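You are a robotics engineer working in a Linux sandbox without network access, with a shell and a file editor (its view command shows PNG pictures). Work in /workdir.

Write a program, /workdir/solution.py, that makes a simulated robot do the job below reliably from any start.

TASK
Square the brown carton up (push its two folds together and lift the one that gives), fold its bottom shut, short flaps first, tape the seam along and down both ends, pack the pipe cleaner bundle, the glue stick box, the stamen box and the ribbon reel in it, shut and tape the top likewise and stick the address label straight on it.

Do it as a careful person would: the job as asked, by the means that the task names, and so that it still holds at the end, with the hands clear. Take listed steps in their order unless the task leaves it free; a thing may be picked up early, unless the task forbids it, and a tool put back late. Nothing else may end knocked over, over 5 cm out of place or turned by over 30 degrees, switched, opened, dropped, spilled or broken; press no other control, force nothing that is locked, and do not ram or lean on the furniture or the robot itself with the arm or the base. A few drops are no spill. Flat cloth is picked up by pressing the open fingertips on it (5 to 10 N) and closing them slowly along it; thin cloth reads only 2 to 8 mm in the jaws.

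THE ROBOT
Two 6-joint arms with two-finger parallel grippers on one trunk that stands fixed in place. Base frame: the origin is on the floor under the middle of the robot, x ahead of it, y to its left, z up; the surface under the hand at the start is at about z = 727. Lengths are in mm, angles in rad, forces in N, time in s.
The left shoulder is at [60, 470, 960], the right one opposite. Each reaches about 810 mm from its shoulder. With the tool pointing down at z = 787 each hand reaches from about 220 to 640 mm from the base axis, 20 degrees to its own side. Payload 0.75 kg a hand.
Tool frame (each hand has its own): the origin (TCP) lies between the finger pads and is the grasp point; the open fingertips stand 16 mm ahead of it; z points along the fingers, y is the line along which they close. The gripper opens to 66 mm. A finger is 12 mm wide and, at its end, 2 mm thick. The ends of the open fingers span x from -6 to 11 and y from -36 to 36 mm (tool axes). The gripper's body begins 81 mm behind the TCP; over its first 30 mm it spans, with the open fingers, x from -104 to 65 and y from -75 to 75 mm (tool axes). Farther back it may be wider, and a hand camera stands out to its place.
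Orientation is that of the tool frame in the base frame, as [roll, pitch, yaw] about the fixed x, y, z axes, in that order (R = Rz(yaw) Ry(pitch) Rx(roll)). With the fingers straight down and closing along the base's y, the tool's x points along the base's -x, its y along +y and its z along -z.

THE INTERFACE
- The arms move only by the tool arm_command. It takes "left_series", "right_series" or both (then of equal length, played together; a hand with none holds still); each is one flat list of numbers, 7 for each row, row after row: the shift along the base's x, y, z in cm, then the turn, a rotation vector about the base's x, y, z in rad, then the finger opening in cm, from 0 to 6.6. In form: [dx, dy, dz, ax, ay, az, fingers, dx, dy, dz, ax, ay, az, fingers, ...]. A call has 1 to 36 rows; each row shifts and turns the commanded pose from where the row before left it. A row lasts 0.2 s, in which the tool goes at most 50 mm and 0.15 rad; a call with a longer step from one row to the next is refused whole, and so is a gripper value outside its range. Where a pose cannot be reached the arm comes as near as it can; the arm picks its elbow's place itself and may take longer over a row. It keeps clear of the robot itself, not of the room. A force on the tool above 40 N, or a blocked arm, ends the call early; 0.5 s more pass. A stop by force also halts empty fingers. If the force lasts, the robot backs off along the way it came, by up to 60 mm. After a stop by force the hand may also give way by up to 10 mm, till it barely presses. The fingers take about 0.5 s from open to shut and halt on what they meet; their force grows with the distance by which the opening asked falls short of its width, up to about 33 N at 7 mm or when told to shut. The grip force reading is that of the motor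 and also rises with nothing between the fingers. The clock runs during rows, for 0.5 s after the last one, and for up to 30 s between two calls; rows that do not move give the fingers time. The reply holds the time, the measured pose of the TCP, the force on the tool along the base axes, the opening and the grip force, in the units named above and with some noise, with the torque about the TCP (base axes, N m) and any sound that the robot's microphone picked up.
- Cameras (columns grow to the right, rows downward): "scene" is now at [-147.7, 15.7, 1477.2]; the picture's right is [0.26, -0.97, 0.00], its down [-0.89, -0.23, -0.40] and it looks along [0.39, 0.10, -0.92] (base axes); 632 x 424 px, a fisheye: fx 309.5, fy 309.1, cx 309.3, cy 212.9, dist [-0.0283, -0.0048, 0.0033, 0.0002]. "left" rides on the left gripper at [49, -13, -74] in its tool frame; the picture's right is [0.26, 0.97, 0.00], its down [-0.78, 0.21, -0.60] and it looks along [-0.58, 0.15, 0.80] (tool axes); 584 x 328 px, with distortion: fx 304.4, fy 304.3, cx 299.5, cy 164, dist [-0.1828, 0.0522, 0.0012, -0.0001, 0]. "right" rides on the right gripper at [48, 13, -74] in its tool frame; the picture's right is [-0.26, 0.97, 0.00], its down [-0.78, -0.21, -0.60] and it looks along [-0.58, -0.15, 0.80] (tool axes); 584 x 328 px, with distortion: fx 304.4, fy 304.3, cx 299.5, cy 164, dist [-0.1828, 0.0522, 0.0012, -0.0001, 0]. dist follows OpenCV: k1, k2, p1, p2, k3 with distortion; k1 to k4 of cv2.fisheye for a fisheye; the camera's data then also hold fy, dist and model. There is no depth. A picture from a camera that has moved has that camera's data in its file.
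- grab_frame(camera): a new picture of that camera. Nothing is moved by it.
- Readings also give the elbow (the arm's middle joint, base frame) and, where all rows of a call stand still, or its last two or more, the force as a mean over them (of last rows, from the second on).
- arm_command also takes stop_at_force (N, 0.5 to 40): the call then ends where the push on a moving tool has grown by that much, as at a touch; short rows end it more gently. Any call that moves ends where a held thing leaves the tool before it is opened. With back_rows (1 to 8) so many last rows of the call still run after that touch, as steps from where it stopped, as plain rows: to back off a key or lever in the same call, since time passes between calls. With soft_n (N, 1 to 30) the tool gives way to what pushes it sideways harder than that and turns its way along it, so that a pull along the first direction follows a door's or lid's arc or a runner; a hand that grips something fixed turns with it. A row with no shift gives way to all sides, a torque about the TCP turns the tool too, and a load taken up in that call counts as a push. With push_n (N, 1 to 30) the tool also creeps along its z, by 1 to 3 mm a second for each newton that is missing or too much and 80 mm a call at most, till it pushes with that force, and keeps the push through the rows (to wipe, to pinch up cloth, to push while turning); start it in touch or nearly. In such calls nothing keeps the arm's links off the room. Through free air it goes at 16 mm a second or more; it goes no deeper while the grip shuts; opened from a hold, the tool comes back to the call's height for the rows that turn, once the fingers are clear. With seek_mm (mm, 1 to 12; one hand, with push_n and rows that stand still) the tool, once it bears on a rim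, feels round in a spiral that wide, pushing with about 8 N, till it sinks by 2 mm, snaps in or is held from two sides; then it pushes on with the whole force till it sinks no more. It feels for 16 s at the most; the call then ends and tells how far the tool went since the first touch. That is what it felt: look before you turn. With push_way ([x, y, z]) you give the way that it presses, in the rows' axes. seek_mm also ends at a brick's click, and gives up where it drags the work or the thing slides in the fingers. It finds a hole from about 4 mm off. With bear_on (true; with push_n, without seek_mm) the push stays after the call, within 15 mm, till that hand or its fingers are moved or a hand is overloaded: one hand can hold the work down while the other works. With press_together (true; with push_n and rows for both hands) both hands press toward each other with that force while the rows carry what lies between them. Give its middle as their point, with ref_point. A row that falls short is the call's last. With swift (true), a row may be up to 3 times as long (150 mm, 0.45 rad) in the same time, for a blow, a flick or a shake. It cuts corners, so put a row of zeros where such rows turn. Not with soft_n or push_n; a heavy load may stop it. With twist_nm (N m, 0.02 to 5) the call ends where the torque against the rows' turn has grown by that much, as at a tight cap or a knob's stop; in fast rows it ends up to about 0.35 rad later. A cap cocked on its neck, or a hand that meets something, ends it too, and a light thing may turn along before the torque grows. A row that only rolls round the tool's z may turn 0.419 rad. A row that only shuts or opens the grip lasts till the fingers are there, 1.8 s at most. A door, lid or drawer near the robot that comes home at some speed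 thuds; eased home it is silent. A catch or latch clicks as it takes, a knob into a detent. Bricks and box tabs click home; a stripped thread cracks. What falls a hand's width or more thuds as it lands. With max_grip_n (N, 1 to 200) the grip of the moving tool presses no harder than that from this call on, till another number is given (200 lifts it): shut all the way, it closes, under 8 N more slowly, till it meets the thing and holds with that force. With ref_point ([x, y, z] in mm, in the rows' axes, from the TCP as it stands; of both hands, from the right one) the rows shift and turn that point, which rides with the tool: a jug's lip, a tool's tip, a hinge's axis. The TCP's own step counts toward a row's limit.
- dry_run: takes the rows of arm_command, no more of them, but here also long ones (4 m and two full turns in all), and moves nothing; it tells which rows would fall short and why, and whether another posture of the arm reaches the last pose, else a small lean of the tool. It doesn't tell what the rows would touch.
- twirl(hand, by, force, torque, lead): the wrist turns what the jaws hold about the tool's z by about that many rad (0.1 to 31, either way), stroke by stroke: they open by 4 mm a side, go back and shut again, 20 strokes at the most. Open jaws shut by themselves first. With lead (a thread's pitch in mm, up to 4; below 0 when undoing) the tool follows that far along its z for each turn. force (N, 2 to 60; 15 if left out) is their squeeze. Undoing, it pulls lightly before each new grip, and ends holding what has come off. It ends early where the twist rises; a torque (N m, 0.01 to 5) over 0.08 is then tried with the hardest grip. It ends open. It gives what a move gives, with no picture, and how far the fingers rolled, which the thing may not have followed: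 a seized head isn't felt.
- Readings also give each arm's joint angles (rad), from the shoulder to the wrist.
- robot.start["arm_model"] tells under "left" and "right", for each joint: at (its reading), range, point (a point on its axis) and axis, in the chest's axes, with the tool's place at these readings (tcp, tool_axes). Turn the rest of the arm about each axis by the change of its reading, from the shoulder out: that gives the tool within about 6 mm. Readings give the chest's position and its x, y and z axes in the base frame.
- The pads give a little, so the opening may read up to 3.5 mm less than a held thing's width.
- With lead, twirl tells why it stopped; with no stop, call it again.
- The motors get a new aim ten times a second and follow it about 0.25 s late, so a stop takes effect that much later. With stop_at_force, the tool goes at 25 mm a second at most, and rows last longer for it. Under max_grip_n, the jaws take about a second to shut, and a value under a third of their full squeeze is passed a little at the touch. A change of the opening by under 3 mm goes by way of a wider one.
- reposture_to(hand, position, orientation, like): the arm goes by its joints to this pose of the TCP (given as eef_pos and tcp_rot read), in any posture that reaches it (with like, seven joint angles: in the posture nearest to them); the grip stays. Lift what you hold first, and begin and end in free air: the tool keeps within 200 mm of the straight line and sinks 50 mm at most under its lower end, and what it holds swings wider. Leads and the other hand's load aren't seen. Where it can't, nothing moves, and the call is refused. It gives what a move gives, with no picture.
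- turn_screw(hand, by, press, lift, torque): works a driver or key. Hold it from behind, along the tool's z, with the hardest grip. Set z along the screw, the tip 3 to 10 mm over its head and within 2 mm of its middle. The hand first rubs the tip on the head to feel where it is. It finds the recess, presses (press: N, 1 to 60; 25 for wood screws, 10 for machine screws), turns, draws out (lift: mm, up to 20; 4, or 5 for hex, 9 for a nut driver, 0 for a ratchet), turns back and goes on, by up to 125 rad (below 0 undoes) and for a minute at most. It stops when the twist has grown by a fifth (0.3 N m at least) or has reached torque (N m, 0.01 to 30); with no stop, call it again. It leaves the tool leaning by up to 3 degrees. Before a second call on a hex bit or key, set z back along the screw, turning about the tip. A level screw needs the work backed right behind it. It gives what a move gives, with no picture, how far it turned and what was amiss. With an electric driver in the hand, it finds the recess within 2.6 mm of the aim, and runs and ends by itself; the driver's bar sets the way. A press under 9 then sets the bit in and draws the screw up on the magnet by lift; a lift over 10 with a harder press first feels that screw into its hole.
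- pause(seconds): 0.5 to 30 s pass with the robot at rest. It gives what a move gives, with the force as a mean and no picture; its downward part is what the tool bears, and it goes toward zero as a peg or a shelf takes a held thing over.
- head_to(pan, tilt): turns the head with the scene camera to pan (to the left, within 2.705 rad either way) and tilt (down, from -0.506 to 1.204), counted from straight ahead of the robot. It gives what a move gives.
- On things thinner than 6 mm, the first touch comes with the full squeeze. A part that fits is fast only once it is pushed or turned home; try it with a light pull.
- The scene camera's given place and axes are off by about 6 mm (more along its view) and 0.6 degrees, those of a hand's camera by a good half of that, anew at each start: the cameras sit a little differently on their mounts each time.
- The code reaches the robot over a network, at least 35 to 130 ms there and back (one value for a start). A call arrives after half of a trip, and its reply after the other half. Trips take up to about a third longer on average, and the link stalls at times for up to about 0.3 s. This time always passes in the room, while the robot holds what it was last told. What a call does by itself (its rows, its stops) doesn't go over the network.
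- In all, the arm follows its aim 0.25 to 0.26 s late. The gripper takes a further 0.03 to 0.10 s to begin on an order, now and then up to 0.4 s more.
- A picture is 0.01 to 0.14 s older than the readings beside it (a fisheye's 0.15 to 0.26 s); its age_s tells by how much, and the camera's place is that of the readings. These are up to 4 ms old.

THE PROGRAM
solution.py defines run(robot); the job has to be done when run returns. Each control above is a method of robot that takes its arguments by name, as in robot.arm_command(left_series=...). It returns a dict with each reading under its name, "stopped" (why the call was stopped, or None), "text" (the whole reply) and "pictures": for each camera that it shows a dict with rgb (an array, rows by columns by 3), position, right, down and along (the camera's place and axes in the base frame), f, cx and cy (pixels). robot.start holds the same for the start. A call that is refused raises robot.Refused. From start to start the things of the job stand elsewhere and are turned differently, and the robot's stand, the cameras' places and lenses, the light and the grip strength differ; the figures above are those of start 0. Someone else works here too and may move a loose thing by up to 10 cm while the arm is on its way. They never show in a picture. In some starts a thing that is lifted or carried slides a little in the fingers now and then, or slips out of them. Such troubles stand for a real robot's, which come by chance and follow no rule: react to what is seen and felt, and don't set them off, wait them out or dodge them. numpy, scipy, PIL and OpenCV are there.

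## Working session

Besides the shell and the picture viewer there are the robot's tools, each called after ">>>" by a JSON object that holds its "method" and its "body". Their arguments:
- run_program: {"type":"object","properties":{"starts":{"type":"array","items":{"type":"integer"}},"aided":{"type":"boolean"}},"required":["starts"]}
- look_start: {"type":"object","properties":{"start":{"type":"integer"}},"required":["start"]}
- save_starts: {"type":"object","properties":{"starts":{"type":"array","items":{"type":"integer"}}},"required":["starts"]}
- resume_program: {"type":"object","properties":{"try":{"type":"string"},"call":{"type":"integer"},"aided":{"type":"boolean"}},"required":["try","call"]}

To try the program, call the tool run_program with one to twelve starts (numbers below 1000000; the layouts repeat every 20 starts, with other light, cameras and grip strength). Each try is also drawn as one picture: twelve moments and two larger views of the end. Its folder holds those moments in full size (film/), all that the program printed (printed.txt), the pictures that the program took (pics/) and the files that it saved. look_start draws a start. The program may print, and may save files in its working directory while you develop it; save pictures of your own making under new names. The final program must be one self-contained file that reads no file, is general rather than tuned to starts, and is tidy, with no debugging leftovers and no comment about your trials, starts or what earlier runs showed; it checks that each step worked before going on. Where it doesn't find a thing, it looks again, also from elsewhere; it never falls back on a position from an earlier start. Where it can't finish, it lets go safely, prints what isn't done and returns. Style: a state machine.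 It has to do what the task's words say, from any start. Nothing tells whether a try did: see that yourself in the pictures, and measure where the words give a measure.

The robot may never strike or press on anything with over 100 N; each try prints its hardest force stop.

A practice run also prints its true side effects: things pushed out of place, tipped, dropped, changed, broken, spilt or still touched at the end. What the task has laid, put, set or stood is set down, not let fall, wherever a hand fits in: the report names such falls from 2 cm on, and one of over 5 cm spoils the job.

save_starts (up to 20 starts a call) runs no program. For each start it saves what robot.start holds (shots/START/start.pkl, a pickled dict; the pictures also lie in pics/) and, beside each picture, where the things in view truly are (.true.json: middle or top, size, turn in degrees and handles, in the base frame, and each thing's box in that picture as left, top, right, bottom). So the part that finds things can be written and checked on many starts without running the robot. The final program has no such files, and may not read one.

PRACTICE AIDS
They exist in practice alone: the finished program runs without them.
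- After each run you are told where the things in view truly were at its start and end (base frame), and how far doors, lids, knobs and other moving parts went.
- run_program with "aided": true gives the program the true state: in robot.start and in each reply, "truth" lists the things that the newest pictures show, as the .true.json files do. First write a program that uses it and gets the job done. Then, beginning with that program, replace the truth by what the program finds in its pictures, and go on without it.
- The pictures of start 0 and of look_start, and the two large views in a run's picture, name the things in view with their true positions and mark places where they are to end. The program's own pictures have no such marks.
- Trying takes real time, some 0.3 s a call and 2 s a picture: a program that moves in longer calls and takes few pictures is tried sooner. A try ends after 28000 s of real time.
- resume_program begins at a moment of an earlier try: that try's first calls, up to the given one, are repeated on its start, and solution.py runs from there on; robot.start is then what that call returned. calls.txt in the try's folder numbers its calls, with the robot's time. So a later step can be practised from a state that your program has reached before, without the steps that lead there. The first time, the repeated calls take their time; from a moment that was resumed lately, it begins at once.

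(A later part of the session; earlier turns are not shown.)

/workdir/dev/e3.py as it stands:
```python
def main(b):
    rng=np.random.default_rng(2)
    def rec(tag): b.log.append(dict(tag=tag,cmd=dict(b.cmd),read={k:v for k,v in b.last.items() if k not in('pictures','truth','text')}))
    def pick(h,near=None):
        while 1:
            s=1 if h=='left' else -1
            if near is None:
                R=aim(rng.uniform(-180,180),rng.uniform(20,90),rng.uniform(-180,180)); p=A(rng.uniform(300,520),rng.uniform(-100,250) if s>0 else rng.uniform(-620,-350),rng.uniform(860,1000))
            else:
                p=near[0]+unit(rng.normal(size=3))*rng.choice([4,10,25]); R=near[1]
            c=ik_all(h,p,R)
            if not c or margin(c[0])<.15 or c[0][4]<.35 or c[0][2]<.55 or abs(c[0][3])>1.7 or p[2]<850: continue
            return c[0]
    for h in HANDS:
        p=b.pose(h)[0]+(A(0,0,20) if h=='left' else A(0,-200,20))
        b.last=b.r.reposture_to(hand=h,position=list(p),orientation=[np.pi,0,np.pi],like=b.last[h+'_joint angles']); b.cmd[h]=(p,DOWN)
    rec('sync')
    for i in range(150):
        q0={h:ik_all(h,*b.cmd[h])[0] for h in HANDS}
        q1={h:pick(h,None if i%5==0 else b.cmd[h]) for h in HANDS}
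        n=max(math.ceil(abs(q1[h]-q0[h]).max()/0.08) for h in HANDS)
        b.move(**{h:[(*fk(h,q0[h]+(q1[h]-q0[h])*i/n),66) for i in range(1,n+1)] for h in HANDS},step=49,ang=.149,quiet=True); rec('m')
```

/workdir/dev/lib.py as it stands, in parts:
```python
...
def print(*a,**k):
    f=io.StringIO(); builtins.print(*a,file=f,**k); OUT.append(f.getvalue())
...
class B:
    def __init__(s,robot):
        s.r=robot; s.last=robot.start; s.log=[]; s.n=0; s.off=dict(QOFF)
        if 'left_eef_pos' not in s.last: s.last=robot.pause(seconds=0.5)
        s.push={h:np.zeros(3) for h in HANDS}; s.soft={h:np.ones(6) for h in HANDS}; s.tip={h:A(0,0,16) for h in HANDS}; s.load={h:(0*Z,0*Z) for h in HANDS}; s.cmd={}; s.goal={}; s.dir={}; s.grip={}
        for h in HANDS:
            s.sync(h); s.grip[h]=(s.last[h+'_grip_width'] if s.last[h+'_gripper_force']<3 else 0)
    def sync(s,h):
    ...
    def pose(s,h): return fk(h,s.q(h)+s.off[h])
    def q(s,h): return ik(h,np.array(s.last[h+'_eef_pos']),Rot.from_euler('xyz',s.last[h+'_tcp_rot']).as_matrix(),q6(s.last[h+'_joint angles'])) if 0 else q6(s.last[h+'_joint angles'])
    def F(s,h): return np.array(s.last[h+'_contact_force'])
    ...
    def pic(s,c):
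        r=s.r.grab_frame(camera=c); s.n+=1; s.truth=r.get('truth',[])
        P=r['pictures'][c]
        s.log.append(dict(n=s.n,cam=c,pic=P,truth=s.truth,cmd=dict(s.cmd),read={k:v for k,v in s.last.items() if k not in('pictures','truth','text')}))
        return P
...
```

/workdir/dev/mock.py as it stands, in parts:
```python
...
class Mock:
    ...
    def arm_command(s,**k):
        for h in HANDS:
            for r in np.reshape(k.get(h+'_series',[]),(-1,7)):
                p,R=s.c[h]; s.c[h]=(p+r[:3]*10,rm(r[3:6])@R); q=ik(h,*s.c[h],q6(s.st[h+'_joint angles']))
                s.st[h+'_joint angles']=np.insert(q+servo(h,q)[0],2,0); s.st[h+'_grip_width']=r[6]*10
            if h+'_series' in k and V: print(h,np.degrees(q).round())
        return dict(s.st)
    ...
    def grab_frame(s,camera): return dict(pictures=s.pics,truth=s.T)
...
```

```bash
mkdir -p /workdir/dev/src && cd /workdir/dev/src && cat > 10_base.py <<'E'
"""Set up, tape, pack, shut and label a carton with two arms.

The job is a state machine (class Job). Every state looks before it acts and
checks its result; one that fails is tried again a few times. Lengths are in
mm and forces in N. Joint angles are in rad, all other angles in degrees.
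"""
import copy
import itertools
import math
from collections import Counter, namedtuple

import cv2
import numpy as np
from scipy.optimize import least_squares
from scipy.spatial.transform import Rotation


class Trouble(Exception):
    """A step did not work."""


class OutOfReach(Trouble):
    """An arm cannot take a pose."""


class Stopped(Trouble):
    """The robot ended a move early."""


# ---------------------------------------------------------------- geometry

X, Y, Z = np.eye(3)
ZERO = np.zeros(3)
Pose = namedtuple("Pose", "p R grip", defaults=(None,))


def vec(*values):
    return np.array(values, float)


def norm(v):
    return float(np.linalg.norm(v))


def unit(v):
    return np.asarray(v, float) / norm(v)


def sin(degrees):
    return math.sin(math.radians(degrees))


def cos(degrees):
    return math.cos(math.radians(degrees))


def rx(a):
    return np.array([[1, 0, 0], [0, cos(a), -sin(a)], [0, sin(a), cos(a)]])


def ry(a):
    return np.array([[cos(a), 0, sin(a)], [0, 1, 0], [-sin(a), 0, cos(a)]])


def rz(a):
    return np.array([[cos(a), -sin(a), 0], [sin(a), cos(a), 0], [0, 0, 1]])


def rotvec(matrix):
    return Rotation.from_matrix(matrix).as_rotvec()


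def rotmat(vector):
    return cv2.Rodrigues(np.array(vector, float))[0]


def orthogonal(columns):
    u, _, v = np.linalg.svd(np.array(columns, float).T)
    return u @ v


def heading_of(v):
    return math.degrees(math.atan2(v[1], v[0]))


def wrap(angle, period=360):
    return (angle + period / 2) % period - period / 2


def at_height(point, z):
    return vec(point[0], point[1], z)


def aim(heading, pitch, roll=0):
    """Tool axes for fingers that point to a heading, by pitch below level.
    With no roll the hand's camera is underneath and the jaws close sideways."""
    return rz(heading) @ ry(pitch + 90) @ rz(roll)


def reach(point, axes, grip=None, part=(0, 0, 16)):
    """The pose that brings a part of the hand, by default its tip, to a point."""
    return Pose(np.asarray(point, float) - axes @ part, axes, grip)


def shifted(pose, shift, grip=None):
    return Pose(pose.p + shift, pose.R, pose.grip if grip is None else grip)


# -------------------------------------------------------------------- arms

HANDS = ("left", "right")
SIDE = {"left": 1, "right": -1}
OPEN = 66
UPPER_ARM, FOREARM, HAND, CRANK = 305.94, 300.0, 199.8, 11.247
JOINT_RANGE = np.array([[-3.054, 3.054], [-1.815, 1.222], [0.035, 3.106],
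                        [-3.054, 3.054], [-1.833, 2.199], [-3.054, 3.054]])
JOINT_STIFFNESS = vec(43, 265, 227, 78, 37, 10.4) * 1000
JOINT_FRICTION = vec(2.5, 3.7, 6, 3, 4.3, 2.7) / 1000
FRICTION_PER_SAG = vec(0, 0.52, 0.2, 0.2, 0, 0.3)
SAG_PER_LEVER = np.array([[0, 0, 0, 0], [11.6, 13, 0.6, 0], [0, 6, 2, 0],
                          [0, 0, 8, 0], [0, 0, 6.5, 0], [0, 0, 0, -3]]) / 1000
HAND_CORNERS = np.array([[0, 36, 16], [0, -36, 16], [23, 75, -70], [23, -75, -70],
                         [-26, 75, -70], [-26, -75, -70], [0, 75, -105], [0, -75, -105],
                         [65, 0, -70], [65, 0, -110], [-104, 0, -100], [-104, 0, -140],
                         [0, 0, -200]], float)


class Arm:
    """One arm's kinematics and calibration, and what it was last told."""

    def __init__(self, name, shoulder):
        side = SIDE[name]
        self.name = name
        self.shoulder = shoulder
        self.signs = vec(-side, 1, 1, -side, 1, -side)
        self.offset = np.zeros(6)        # true joint angles less their readings
        self.mount = None                # the hand camera's pose in the tool frame
        self.readings = np.zeros(6)
        self.drive = np.zeros(6)         # the way each joint last turned, -1 to 1
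        self.command = self.goal = None
        self.trims = 0
        self.grip = OPEN
        self.push = ZERO
        self.carry()

    def carry(self, weight=0.0, middle=ZERO, tip=(0, 0, 16), play=1.0):
        """Set the load, the point that presses, and how loosely it rolls in the jaws."""
        self.weight, self.middle, self.tip, self.play = weight, middle, vec(*tip), play

    def chain(self, joints):
        """Joint axes, a point on each of them, and the tool's axes."""
        q = np.degrees(joints * self.signs)
        base = rz(q[0])
        elbow = self.shoulder + base @ ry(q[1] + CRANK) @ Z * UPPER_ARM
        fore = base @ ry(q[1] + q[2] - 90)
        wrist = elbow + fore[:, 0] * FOREARM
        hand = fore @ rx(q[3]) @ ry(q[4])
        axes = np.array([Z, base[:, 1], base[:, 1], fore[:, 0], hand[:, 1], hand[:, 0]])
        points = np.array([self.shoulder, self.shoulder, elbow, wrist, wrist, wrist])
        return axes * self.signs[:, None], points, hand @ rx(q[5]) @ ry(90)

    def forward(self, joints):
        _, points, tool = self.chain(joints)
        return Pose(points[-1] + tool[:, 2] * HAND, tool)

    def stretch(self, pose):
        return norm(pose.p - pose.R[:, 2] * HAND - self.shoulder)

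    def inverse(self, pose, near=None):
        """Joint angles for a pose: with the wrist bent forward, or nearest to near."""
        wrist = pose.p - pose.R[:, 2] * HAND - self.shoulder
        span = norm(wrist)
        if not 100 < span < UPPER_ARM + FOREARM - 1:
            raise OutOfReach(f"the {self.name} arm does not reach {pose.p.round()}")
        rise = math.acos((UPPER_ARM**2 + span**2 - FOREARM**2) / (2 * UPPER_ARM * span))
        bend = math.acos((UPPER_ARM**2 + FOREARM**2 - span**2) / (2 * UPPER_ARM * FOREARM))
        swing = heading_of(wrist)
        lift = math.degrees(math.acos(wrist[2] / span) - rise) - CRANK
        elbow = 180 - math.degrees(bend) + CRANK
        m = (rz(swing) @ ry(lift + elbow - 90)).T @ pose.R @ ry(-90)
        ways = [self.signs * [*np.radians([swing, lift, elbow]),
                              math.atan2(s * m[1, 0], -s * m[2, 0]),
                              s * math.acos(np.clip(m[0, 0], -1, 1)),
                              math.atan2(s * m[0, 1], s * m[0, 2])] for s in (1, -1)]
        return ways[0] if near is None else min(ways, key=lambda q: abs(q - near).max())

    def slack(self, joints):
        read = joints - self.offset
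        return min((read - JOINT_RANGE[:, 0]).min(), (JOINT_RANGE[:, 1] - read).min())

    def can_reach(self, *poses, stretch=595):
        return all(110 < self.stretch(pose) < stretch and self.slack(self.inverse(pose)) > 0.06
                   for pose in poses)

    def pose(self):
        return self.forward(self.readings + self.offset)

    def lead(self, joints, drive, push):
        """How far the soft joints have to be told beyond the angles wanted, to
        make up for their sag and friction and for the load, and to push."""
        axes, points, tool = self.chain(joints)
        links = np.array([(points[2] - points[0]) / UPPER_ARM,
                          (points[3] - points[2]) / FOREARM, tool[:, 2], tool[:, 0]])
        levers = np.outer(axes[:, 1], links[:, 0]) - np.outer(axes[:, 0], links[:, 1])
        sag = (levers * SAG_PER_LEVER).sum(1)
        friction = JOINT_FRICTION + abs(sag) * FRICTION_PER_SAG
        tcp = points[-1] + tool[:, 2] * HAND
        torque = (np.cross(axes, tcp + tool @ self.tip - points) @ push
                  + np.cross(axes, tcp + tool @ self.middle - points) @ Z * self.weight)
        torque[5] *= self.play
        return 0.85 * friction * drive - sag + torque / JOINT_STIFFNESS

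    def resync(self):
        """Work out from the readings what the arm is being told."""
        self.push, self.trims, self.goal = ZERO, 0, self.pose()
        self.command = self.forward(self.readings + self.lead(self.readings, self.drive, ZERO))

    def trim(self):
        """After a move through free air, learn from what is left of the way."""
        gain = max(0.3, 0.9 / (1 + self.trims))
        now = self.pose()
        self.trims += 1
        self.command = Pose(self.command.p + gain * (now.p - self.goal.p),
                            rotmat(gain * rotvec(now.R @ self.goal.R.T)) @ self.command.R)

    def row(self, pose, joints, before, push):
        """The row of arm_command that takes the hand one step on, to a true pose."""
        self.drive = np.clip(self.drive + (joints - before) / 0.004, -1, 1)
        told = self.forward(joints - self.offset + self.lead(joints, self.drive, push))
        shift, turn = told.p - self.command.p, rotvec(told.R @ self.command.R.T)
        shift *= 49 / max(49, norm(shift))
        turn *= 0.148 / max(0.148, norm(turn))
        self.command = Pose(self.command.p + shift, rotmat(turn) @ self.command.R)
        self.goal, self.grip, self.push = Pose(pose.p, pose.R), pose.grip, push
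        return [float(v) for v in (*shift / 10, *turn, min(pose.grip / 10, 6.6))]

    def lowest(self, pose):
        return (pose.p[2] + np.vstack([HAND_CORNERS, self.tip]) @ pose.R[2]).min()

    def swing(self, target, count):
        """Poses to a target with the wrist's joints turning evenly and the wrist on a
        straight line, raised where the hand would dip under its two ends."""
        first, last = self.inverse(self.goal, self.readings), self.inverse(target)
        poses = []
        for share in np.linspace(0, 1, count + 1)[1:]:
            axes = self.forward(first + share * (last - first)).R
            wrist = sum(k * (end.p - end.R[:, 2] * HAND)
                        for k, end in ((1 - share, self.goal), (share, target)))
            joints = self.inverse(Pose(wrist + axes[:, 2] * HAND, axes))
            joints[3:] = (first + share * (last - first))[3:]
            floor = (1 - share) * self.lowest(self.goal) + share * self.lowest(target)
            while self.lowest(self.forward(joints)) < floor - 3 and joints[1] > -1.5:
                joints[1] -= 0.01
            poses.append(self.forward(joints)._replace(grip=target.grip))
        return poses


E
cat > 20_rig.py <<'E'
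# ----------------------------------------------------------------- cameras

class Camera:
    """A picture with the place and the lens of the camera that took it."""

    def __init__(self, picture):
        self.p = vec(*picture["position"])
        self.R = orthogonal([picture["right"], picture["down"], picture["along"]])
        self.focal = vec(picture["f"], picture["fy"])
        self.centre = vec(picture["cx"], picture["cy"])
        self.lens = vec(*picture["dist"])
        self.fisheye = picture["model"] == "fisheye"
        self.rgb = np.asarray(picture["rgb"], np.float32)
        self.clear = np.ones(self.rgb.shape[:2], np.float32)   # 0 where the robot is in the way

    def placed(self, position, axes):
        other = copy.copy(self)
        other.p, other.R = position, axes
        return other

    def project(self, points):
        v = (np.asarray(points, float) - self.p) @ self.R
        k = self.lens
        if self.fisheye:
            r = np.hypot(v[..., 0], v[..., 1]) + 1e-9
            t = np.arctan2(r, v[..., 2])
            flat = v[..., :2] * (t * np.polyval([*k[::-1], 1], t * t) / r)[..., None]
        else:
            depth = np.maximum(v[..., 2], 0.3 * np.hypot(v[..., 0], v[..., 1]) + 1e-9)
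            x, y = v[..., 0] / depth, v[..., 1] / depth
            r2 = x * x + y * y
            scale = 1 + r2 * (k[0] + r2 * (k[1] + r2 * k[4]))
            flat = np.stack([x * scale + 2 * k[2] * x * y + k[3] * (r2 + 2 * x * x),
                             y * scale + 2 * k[3] * x * y + k[2] * (r2 + 2 * y * y)], -1)
        return flat * self.focal + self.centre

    def hide(self, corners):
        """Mark what a convex body covers in the picture."""
        points = np.linspace(corners[:, None], corners[None], 7).reshape(-1, 3)
        v = (points - self.p) @ self.R
        points = points[v[:, 2] > 0.45 * np.hypot(v[:, 0], v[:, 1])]
        if len(points):
            hull = cv2.convexHull(self.project(points).astype(np.int32))
            cv2.fillConvexPoly(self.clear, hull, 0)
            cv2.polylines(self.clear, [hull], True, 0, 3 if self.fisheye else 21)


def sample(image, pixels):
    """The image's values at any array of pixel positions; zero outside it."""
    pixels = np.asarray(pixels, np.float32)
    count = pixels[..., 0].size
    grid = np.resize(pixels, (count // 1024 + 1, min(count, 1024), 2))
    values = cv2.remap(image, grid, None, cv2.INTER_LINEAR)
    return values.reshape(-1, *image.shape[2:])[:count].reshape(*pixels.shape[:-1],
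                                                                *image.shape[2:])


# ------------------------------------------------------------------- robot

FINGER = np.array([(x, y, z) for z, xs, ys in ((17, (-7, 11), (-1, 4)), (-20, (-17, 20), (1, 17)),
                                               (-50, (-26, 29), (3, 27)), (-75, (-26, 29), (4, 28)))
                   for x in xs for y in ys], float)
BALL = np.array([unit(v) for v in itertools.product((-1, 0, 1), repeat=3) if sum(map(abs, v)) % 2])


class Rig:
    """The robot, moved by where its hands truly are."""

    def __init__(self, robot):
        self.robot = robot
        self.reply = robot.start
        self.heard = []
        self.scene_shift, self.scene_turn = ZERO, np.eye(3)
        chest = vec(*self.reply["chest position"]).round()
        self.arms = {hand: Arm(hand, chest + (60, 470 * SIDE[hand], 0)) for hand in HANDS}
        self.take(self.reply)
        for hand, arm in self.arms.items():
            arm.resync()
            camera = Camera(robot.start["pictures"][hand])
            arm.mount = Pose((camera.p - arm.goal.p) @ arm.goal.R, arm.goal.R.T @ camera.R)

    def take(self, reply):
        self.reply = reply
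        for hand, arm in self.arms.items():
            arm.readings = np.delete(vec(*reply[hand + "_joint angles"]), 2)
        for line in reply.get("text", "").splitlines():
            if line.startswith("heard:"):
                self.heard += line[6:].replace(",", " ").split()

    def width(self, hand):
        return self.reply[hand + "_grip_width"]

    def move(self, paths, step=35, turn=0.11, rows=1, hold=0, push=None, trim=False, **options):
        """Lead hands through poses on straight lines, by step mm and turn rad a row
        at most. push gives the force that a hand builds up on the way."""
        paths = {hand: [way] if isinstance(way, Pose) else way for hand, way in paths.items()}
        plans = self._divide(paths, step, turn, rows)
        steps = {}
        for hand, plan in plans.items():
            arm = self.arms[hand]
            joints = [arm.inverse(arm.goal, arm.readings)]
            for pose in plan:
                joints.append(arm.inverse(pose, joints[-1]))
                if arm.slack(joints[-1]) < min(0.02, arm.slack(joints[0])):
                    raise OutOfReach(f"the {hand} arm would run into a joint's stop")
            force = (push or {}).get(hand, arm.push)
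            forces = np.linspace(arm.push, force, len(plan) + 1)[1:]
            steps[hand] = list(zip(plan, joints[1:], joints, forces))
            steps[hand] += [(plan[-1], joints[-1], joints[-1], force)] * hold
        for start in range(0, max(map(len, steps.values())), 36):
            series = {hand + "_series": [v for s in some[start:start + 36]
                                         for v in self.arms[hand].row(*s)]
                      for hand, some in steps.items()}
            self.take(self.robot.arm_command(**series, **options))
            if self.reply["stopped"]:
                for hand in paths:
                    self.arms[hand].resync()
                raise Stopped(self.reply["stopped"])
        if trim:
            for hand in paths:
                self.arms[hand].trim()

    def _divide(self, paths, step, turn, rows):
        """One pose a row for each hand, all hands passing their n-th pose together."""
        plans = {hand: [self.arms[hand].goal._replace(grip=self.arms[hand].grip)] for hand in paths}
        for n in range(max(map(len, paths.values()))):
            legs = {hand: (plans[hand][-1], way[min(n, len(way) - 1)])
                    for hand, way in paths.items()}
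            count = math.ceil(max(max(rows, norm(b.p - a.p) / step, norm(rotvec(b.R @ a.R.T)) / turn)
                                  for a, b in legs.values()))
            for hand, (a, b) in legs.items():
                grip = a.grip if b.grip is None else b.grip
                about = rotvec(b.R @ a.R.T)
                plans[hand] += [Pose(a.p + k * (b.p - a.p), rotmat(k * about) @ a.R, grip)
                                for k in np.linspace(0, 1, count + 1)[1:]]
        return {hand: plan[1:] for hand, plan in plans.items()}

    def travel(self, targets, pace=0.125, **options):
        """Bring hands to other postures through free air."""
        arms = {hand: self.arms[hand] for hand in targets}
        count = 1
        for hand, arm in arms.items():
            way = [arm.goal] + arm.swing(targets[hand], 8)
            for a, b in zip(way, way[1:]):
                count = max(count, 8 * norm(rotvec(b.R @ a.R.T)) / pace,
                            8 * norm(b.p - a.p) / (330 * pace))
            change = arm.inverse(targets[hand]) - arm.readings
            count = max(count, abs(change).max() / (1.5 * pace))
        self.move({hand: arm.swing(targets[hand], math.ceil(count)) for hand, arm in arms.items()},
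                  step=48, turn=0.145, trim=True, **options)

    def picture(self, name):
        """A new picture, with the camera where it truly is and the robot masked out."""
        camera = Camera(self.robot.grab_frame(camera=name)["pictures"][name])
        if name == "scene":
            camera = camera.placed(camera.p + self.scene_shift, self.scene_turn @ camera.R)
        else:
            tool, mount = self.arms[name].pose(), self.arms[name].mount
            camera = camera.placed(tool.p + tool.R @ mount.p, tool.R @ mount.R)
        for hand, arm in self.arms.items():
            tool = arm.pose()
            for side in (1, -1):
                finger = (FINGER + Y * self.width(hand) / 2) * (1, side, 1)
                camera.hide(tool.p + finger @ tool.R.T)
            if hand != name:
                camera.hide(tool.p + HAND_CORNERS[2:] @ tool.R.T)
                joints = arm.chain(arm.readings + arm.offset)[1]
                for ends in (joints[1:3], joints[2:4]):
                    camera.hide((ends[:, None] + 42 * BALL).reshape(-1, 3))
        return camera


E
cd /workdir; python3 - <<'E'
import pickle,numpy as np
for i in (0,3,7,16):
    s=pickle.load(open(f'shots/{i}/start.pkl','rb')); print(s['chest position'],[ (j['point']) for j in s['arm_model']['left']['joints'][:2]] if 'joints' in s['arm_model']['left'] else s['arm_model']['left'].keys(), s['left_eef_pos'],s['right_eef_pos'])
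print(s.keys())
print([pickle.load(open(f'shots/{i}/start.pkl','rb'))['chest position'] for i in range(20)])
E
```

```text
[-0.1, 0.1, 960.1] dict_keys(['at', 'range', 'point', 'axis', 'slides', 'tcp', 'tool_axes']) [286.2, 33.4, 1053.1] [372.4, -245.2, 1042.5]
[0.1, 0.1, 960.1] dict_keys(['at', 'range', 'point', 'axis', 'slides', 'tcp', 'tool_axes']) [339.3, 96.9, 1005.9] [364.4, -202.3, 983.6]
[0.1, 0.0, 960.0] dict_keys(['at', 'range', 'point', 'axis', 'slides', 'tcp', 'tool_axes']) [351.0, 27.6, 1005.9] [388.9, -410.9, 1051.9]
[0.1, -0.0, 960.1] dict_keys(['at', 'range', 'point', 'axis', 'slides', 'tcp', 'tool_axes']) [381.8, 222.7, 1001.7] [380.6, -168.8, 959.3]
dict_keys(['stopped', 'text', 't', 'left_eef_pos', 'left_tcp_rot', 'left_contact_force', 'left_moment', 'left_grip_width', 'left_gripper_force', 'left_joint angles', 'left_elbow', 'right_eef_pos', 'right_tcp_rot', 'right_contact_force', 'right_moment', 'right_grip_width', 'right_gripper_force', 'right_joint angles', 'right_elbow', 'chest position', 'chest axes', 'head pan, tilt', 'pictures', 'arm_model'])
[[-0.1, 0.1, 960.1], [0.1, -0.0, 960.0], [0.1, 0.0, 960.0], [0.1, 0.1, 960.1], [-0.1, 0.1, 959.9], [0.1, 0.1, 960.1], [0.0, -0.1, 960.1], [0.1, 0.0, 960.0], [0.1, 0.1, 959.9], [-0.1, -0.2, 960.0], [0.0, 0.0, 960.0], [0.0, -0.0, 960.0], [0.1, -0.0, 960.1], [0.0, -0.1, 960.1], [-0.1, -0.1, 959.9], [-0.1, 0.0, 959.9], [0.1, -0.0, 960.1], [0.1, 0.0, 959.8], [-0.0, -0.1, 960.0], [-0.0, -0.0, 960.0]]
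```

```bash
cd /workdir; ls; ls dev dev/src
```

```text
dev
pics
runs
shots
solution.py
start0
dev:
all.py
base0.py
cal1.pkl
cal1.py
cal2.py
cal3.py
cal4.py
cal5.py
e1.py
e2.py
e3.py
lib.py
mk
mock.py
mont.py
ok_label.py
ok_long.py
ok_short.py
ok_square.py
ok_tape.py
ok_turn.py
pr
src
vis.py

dev/src:
10_base.py
20_rig.py
```

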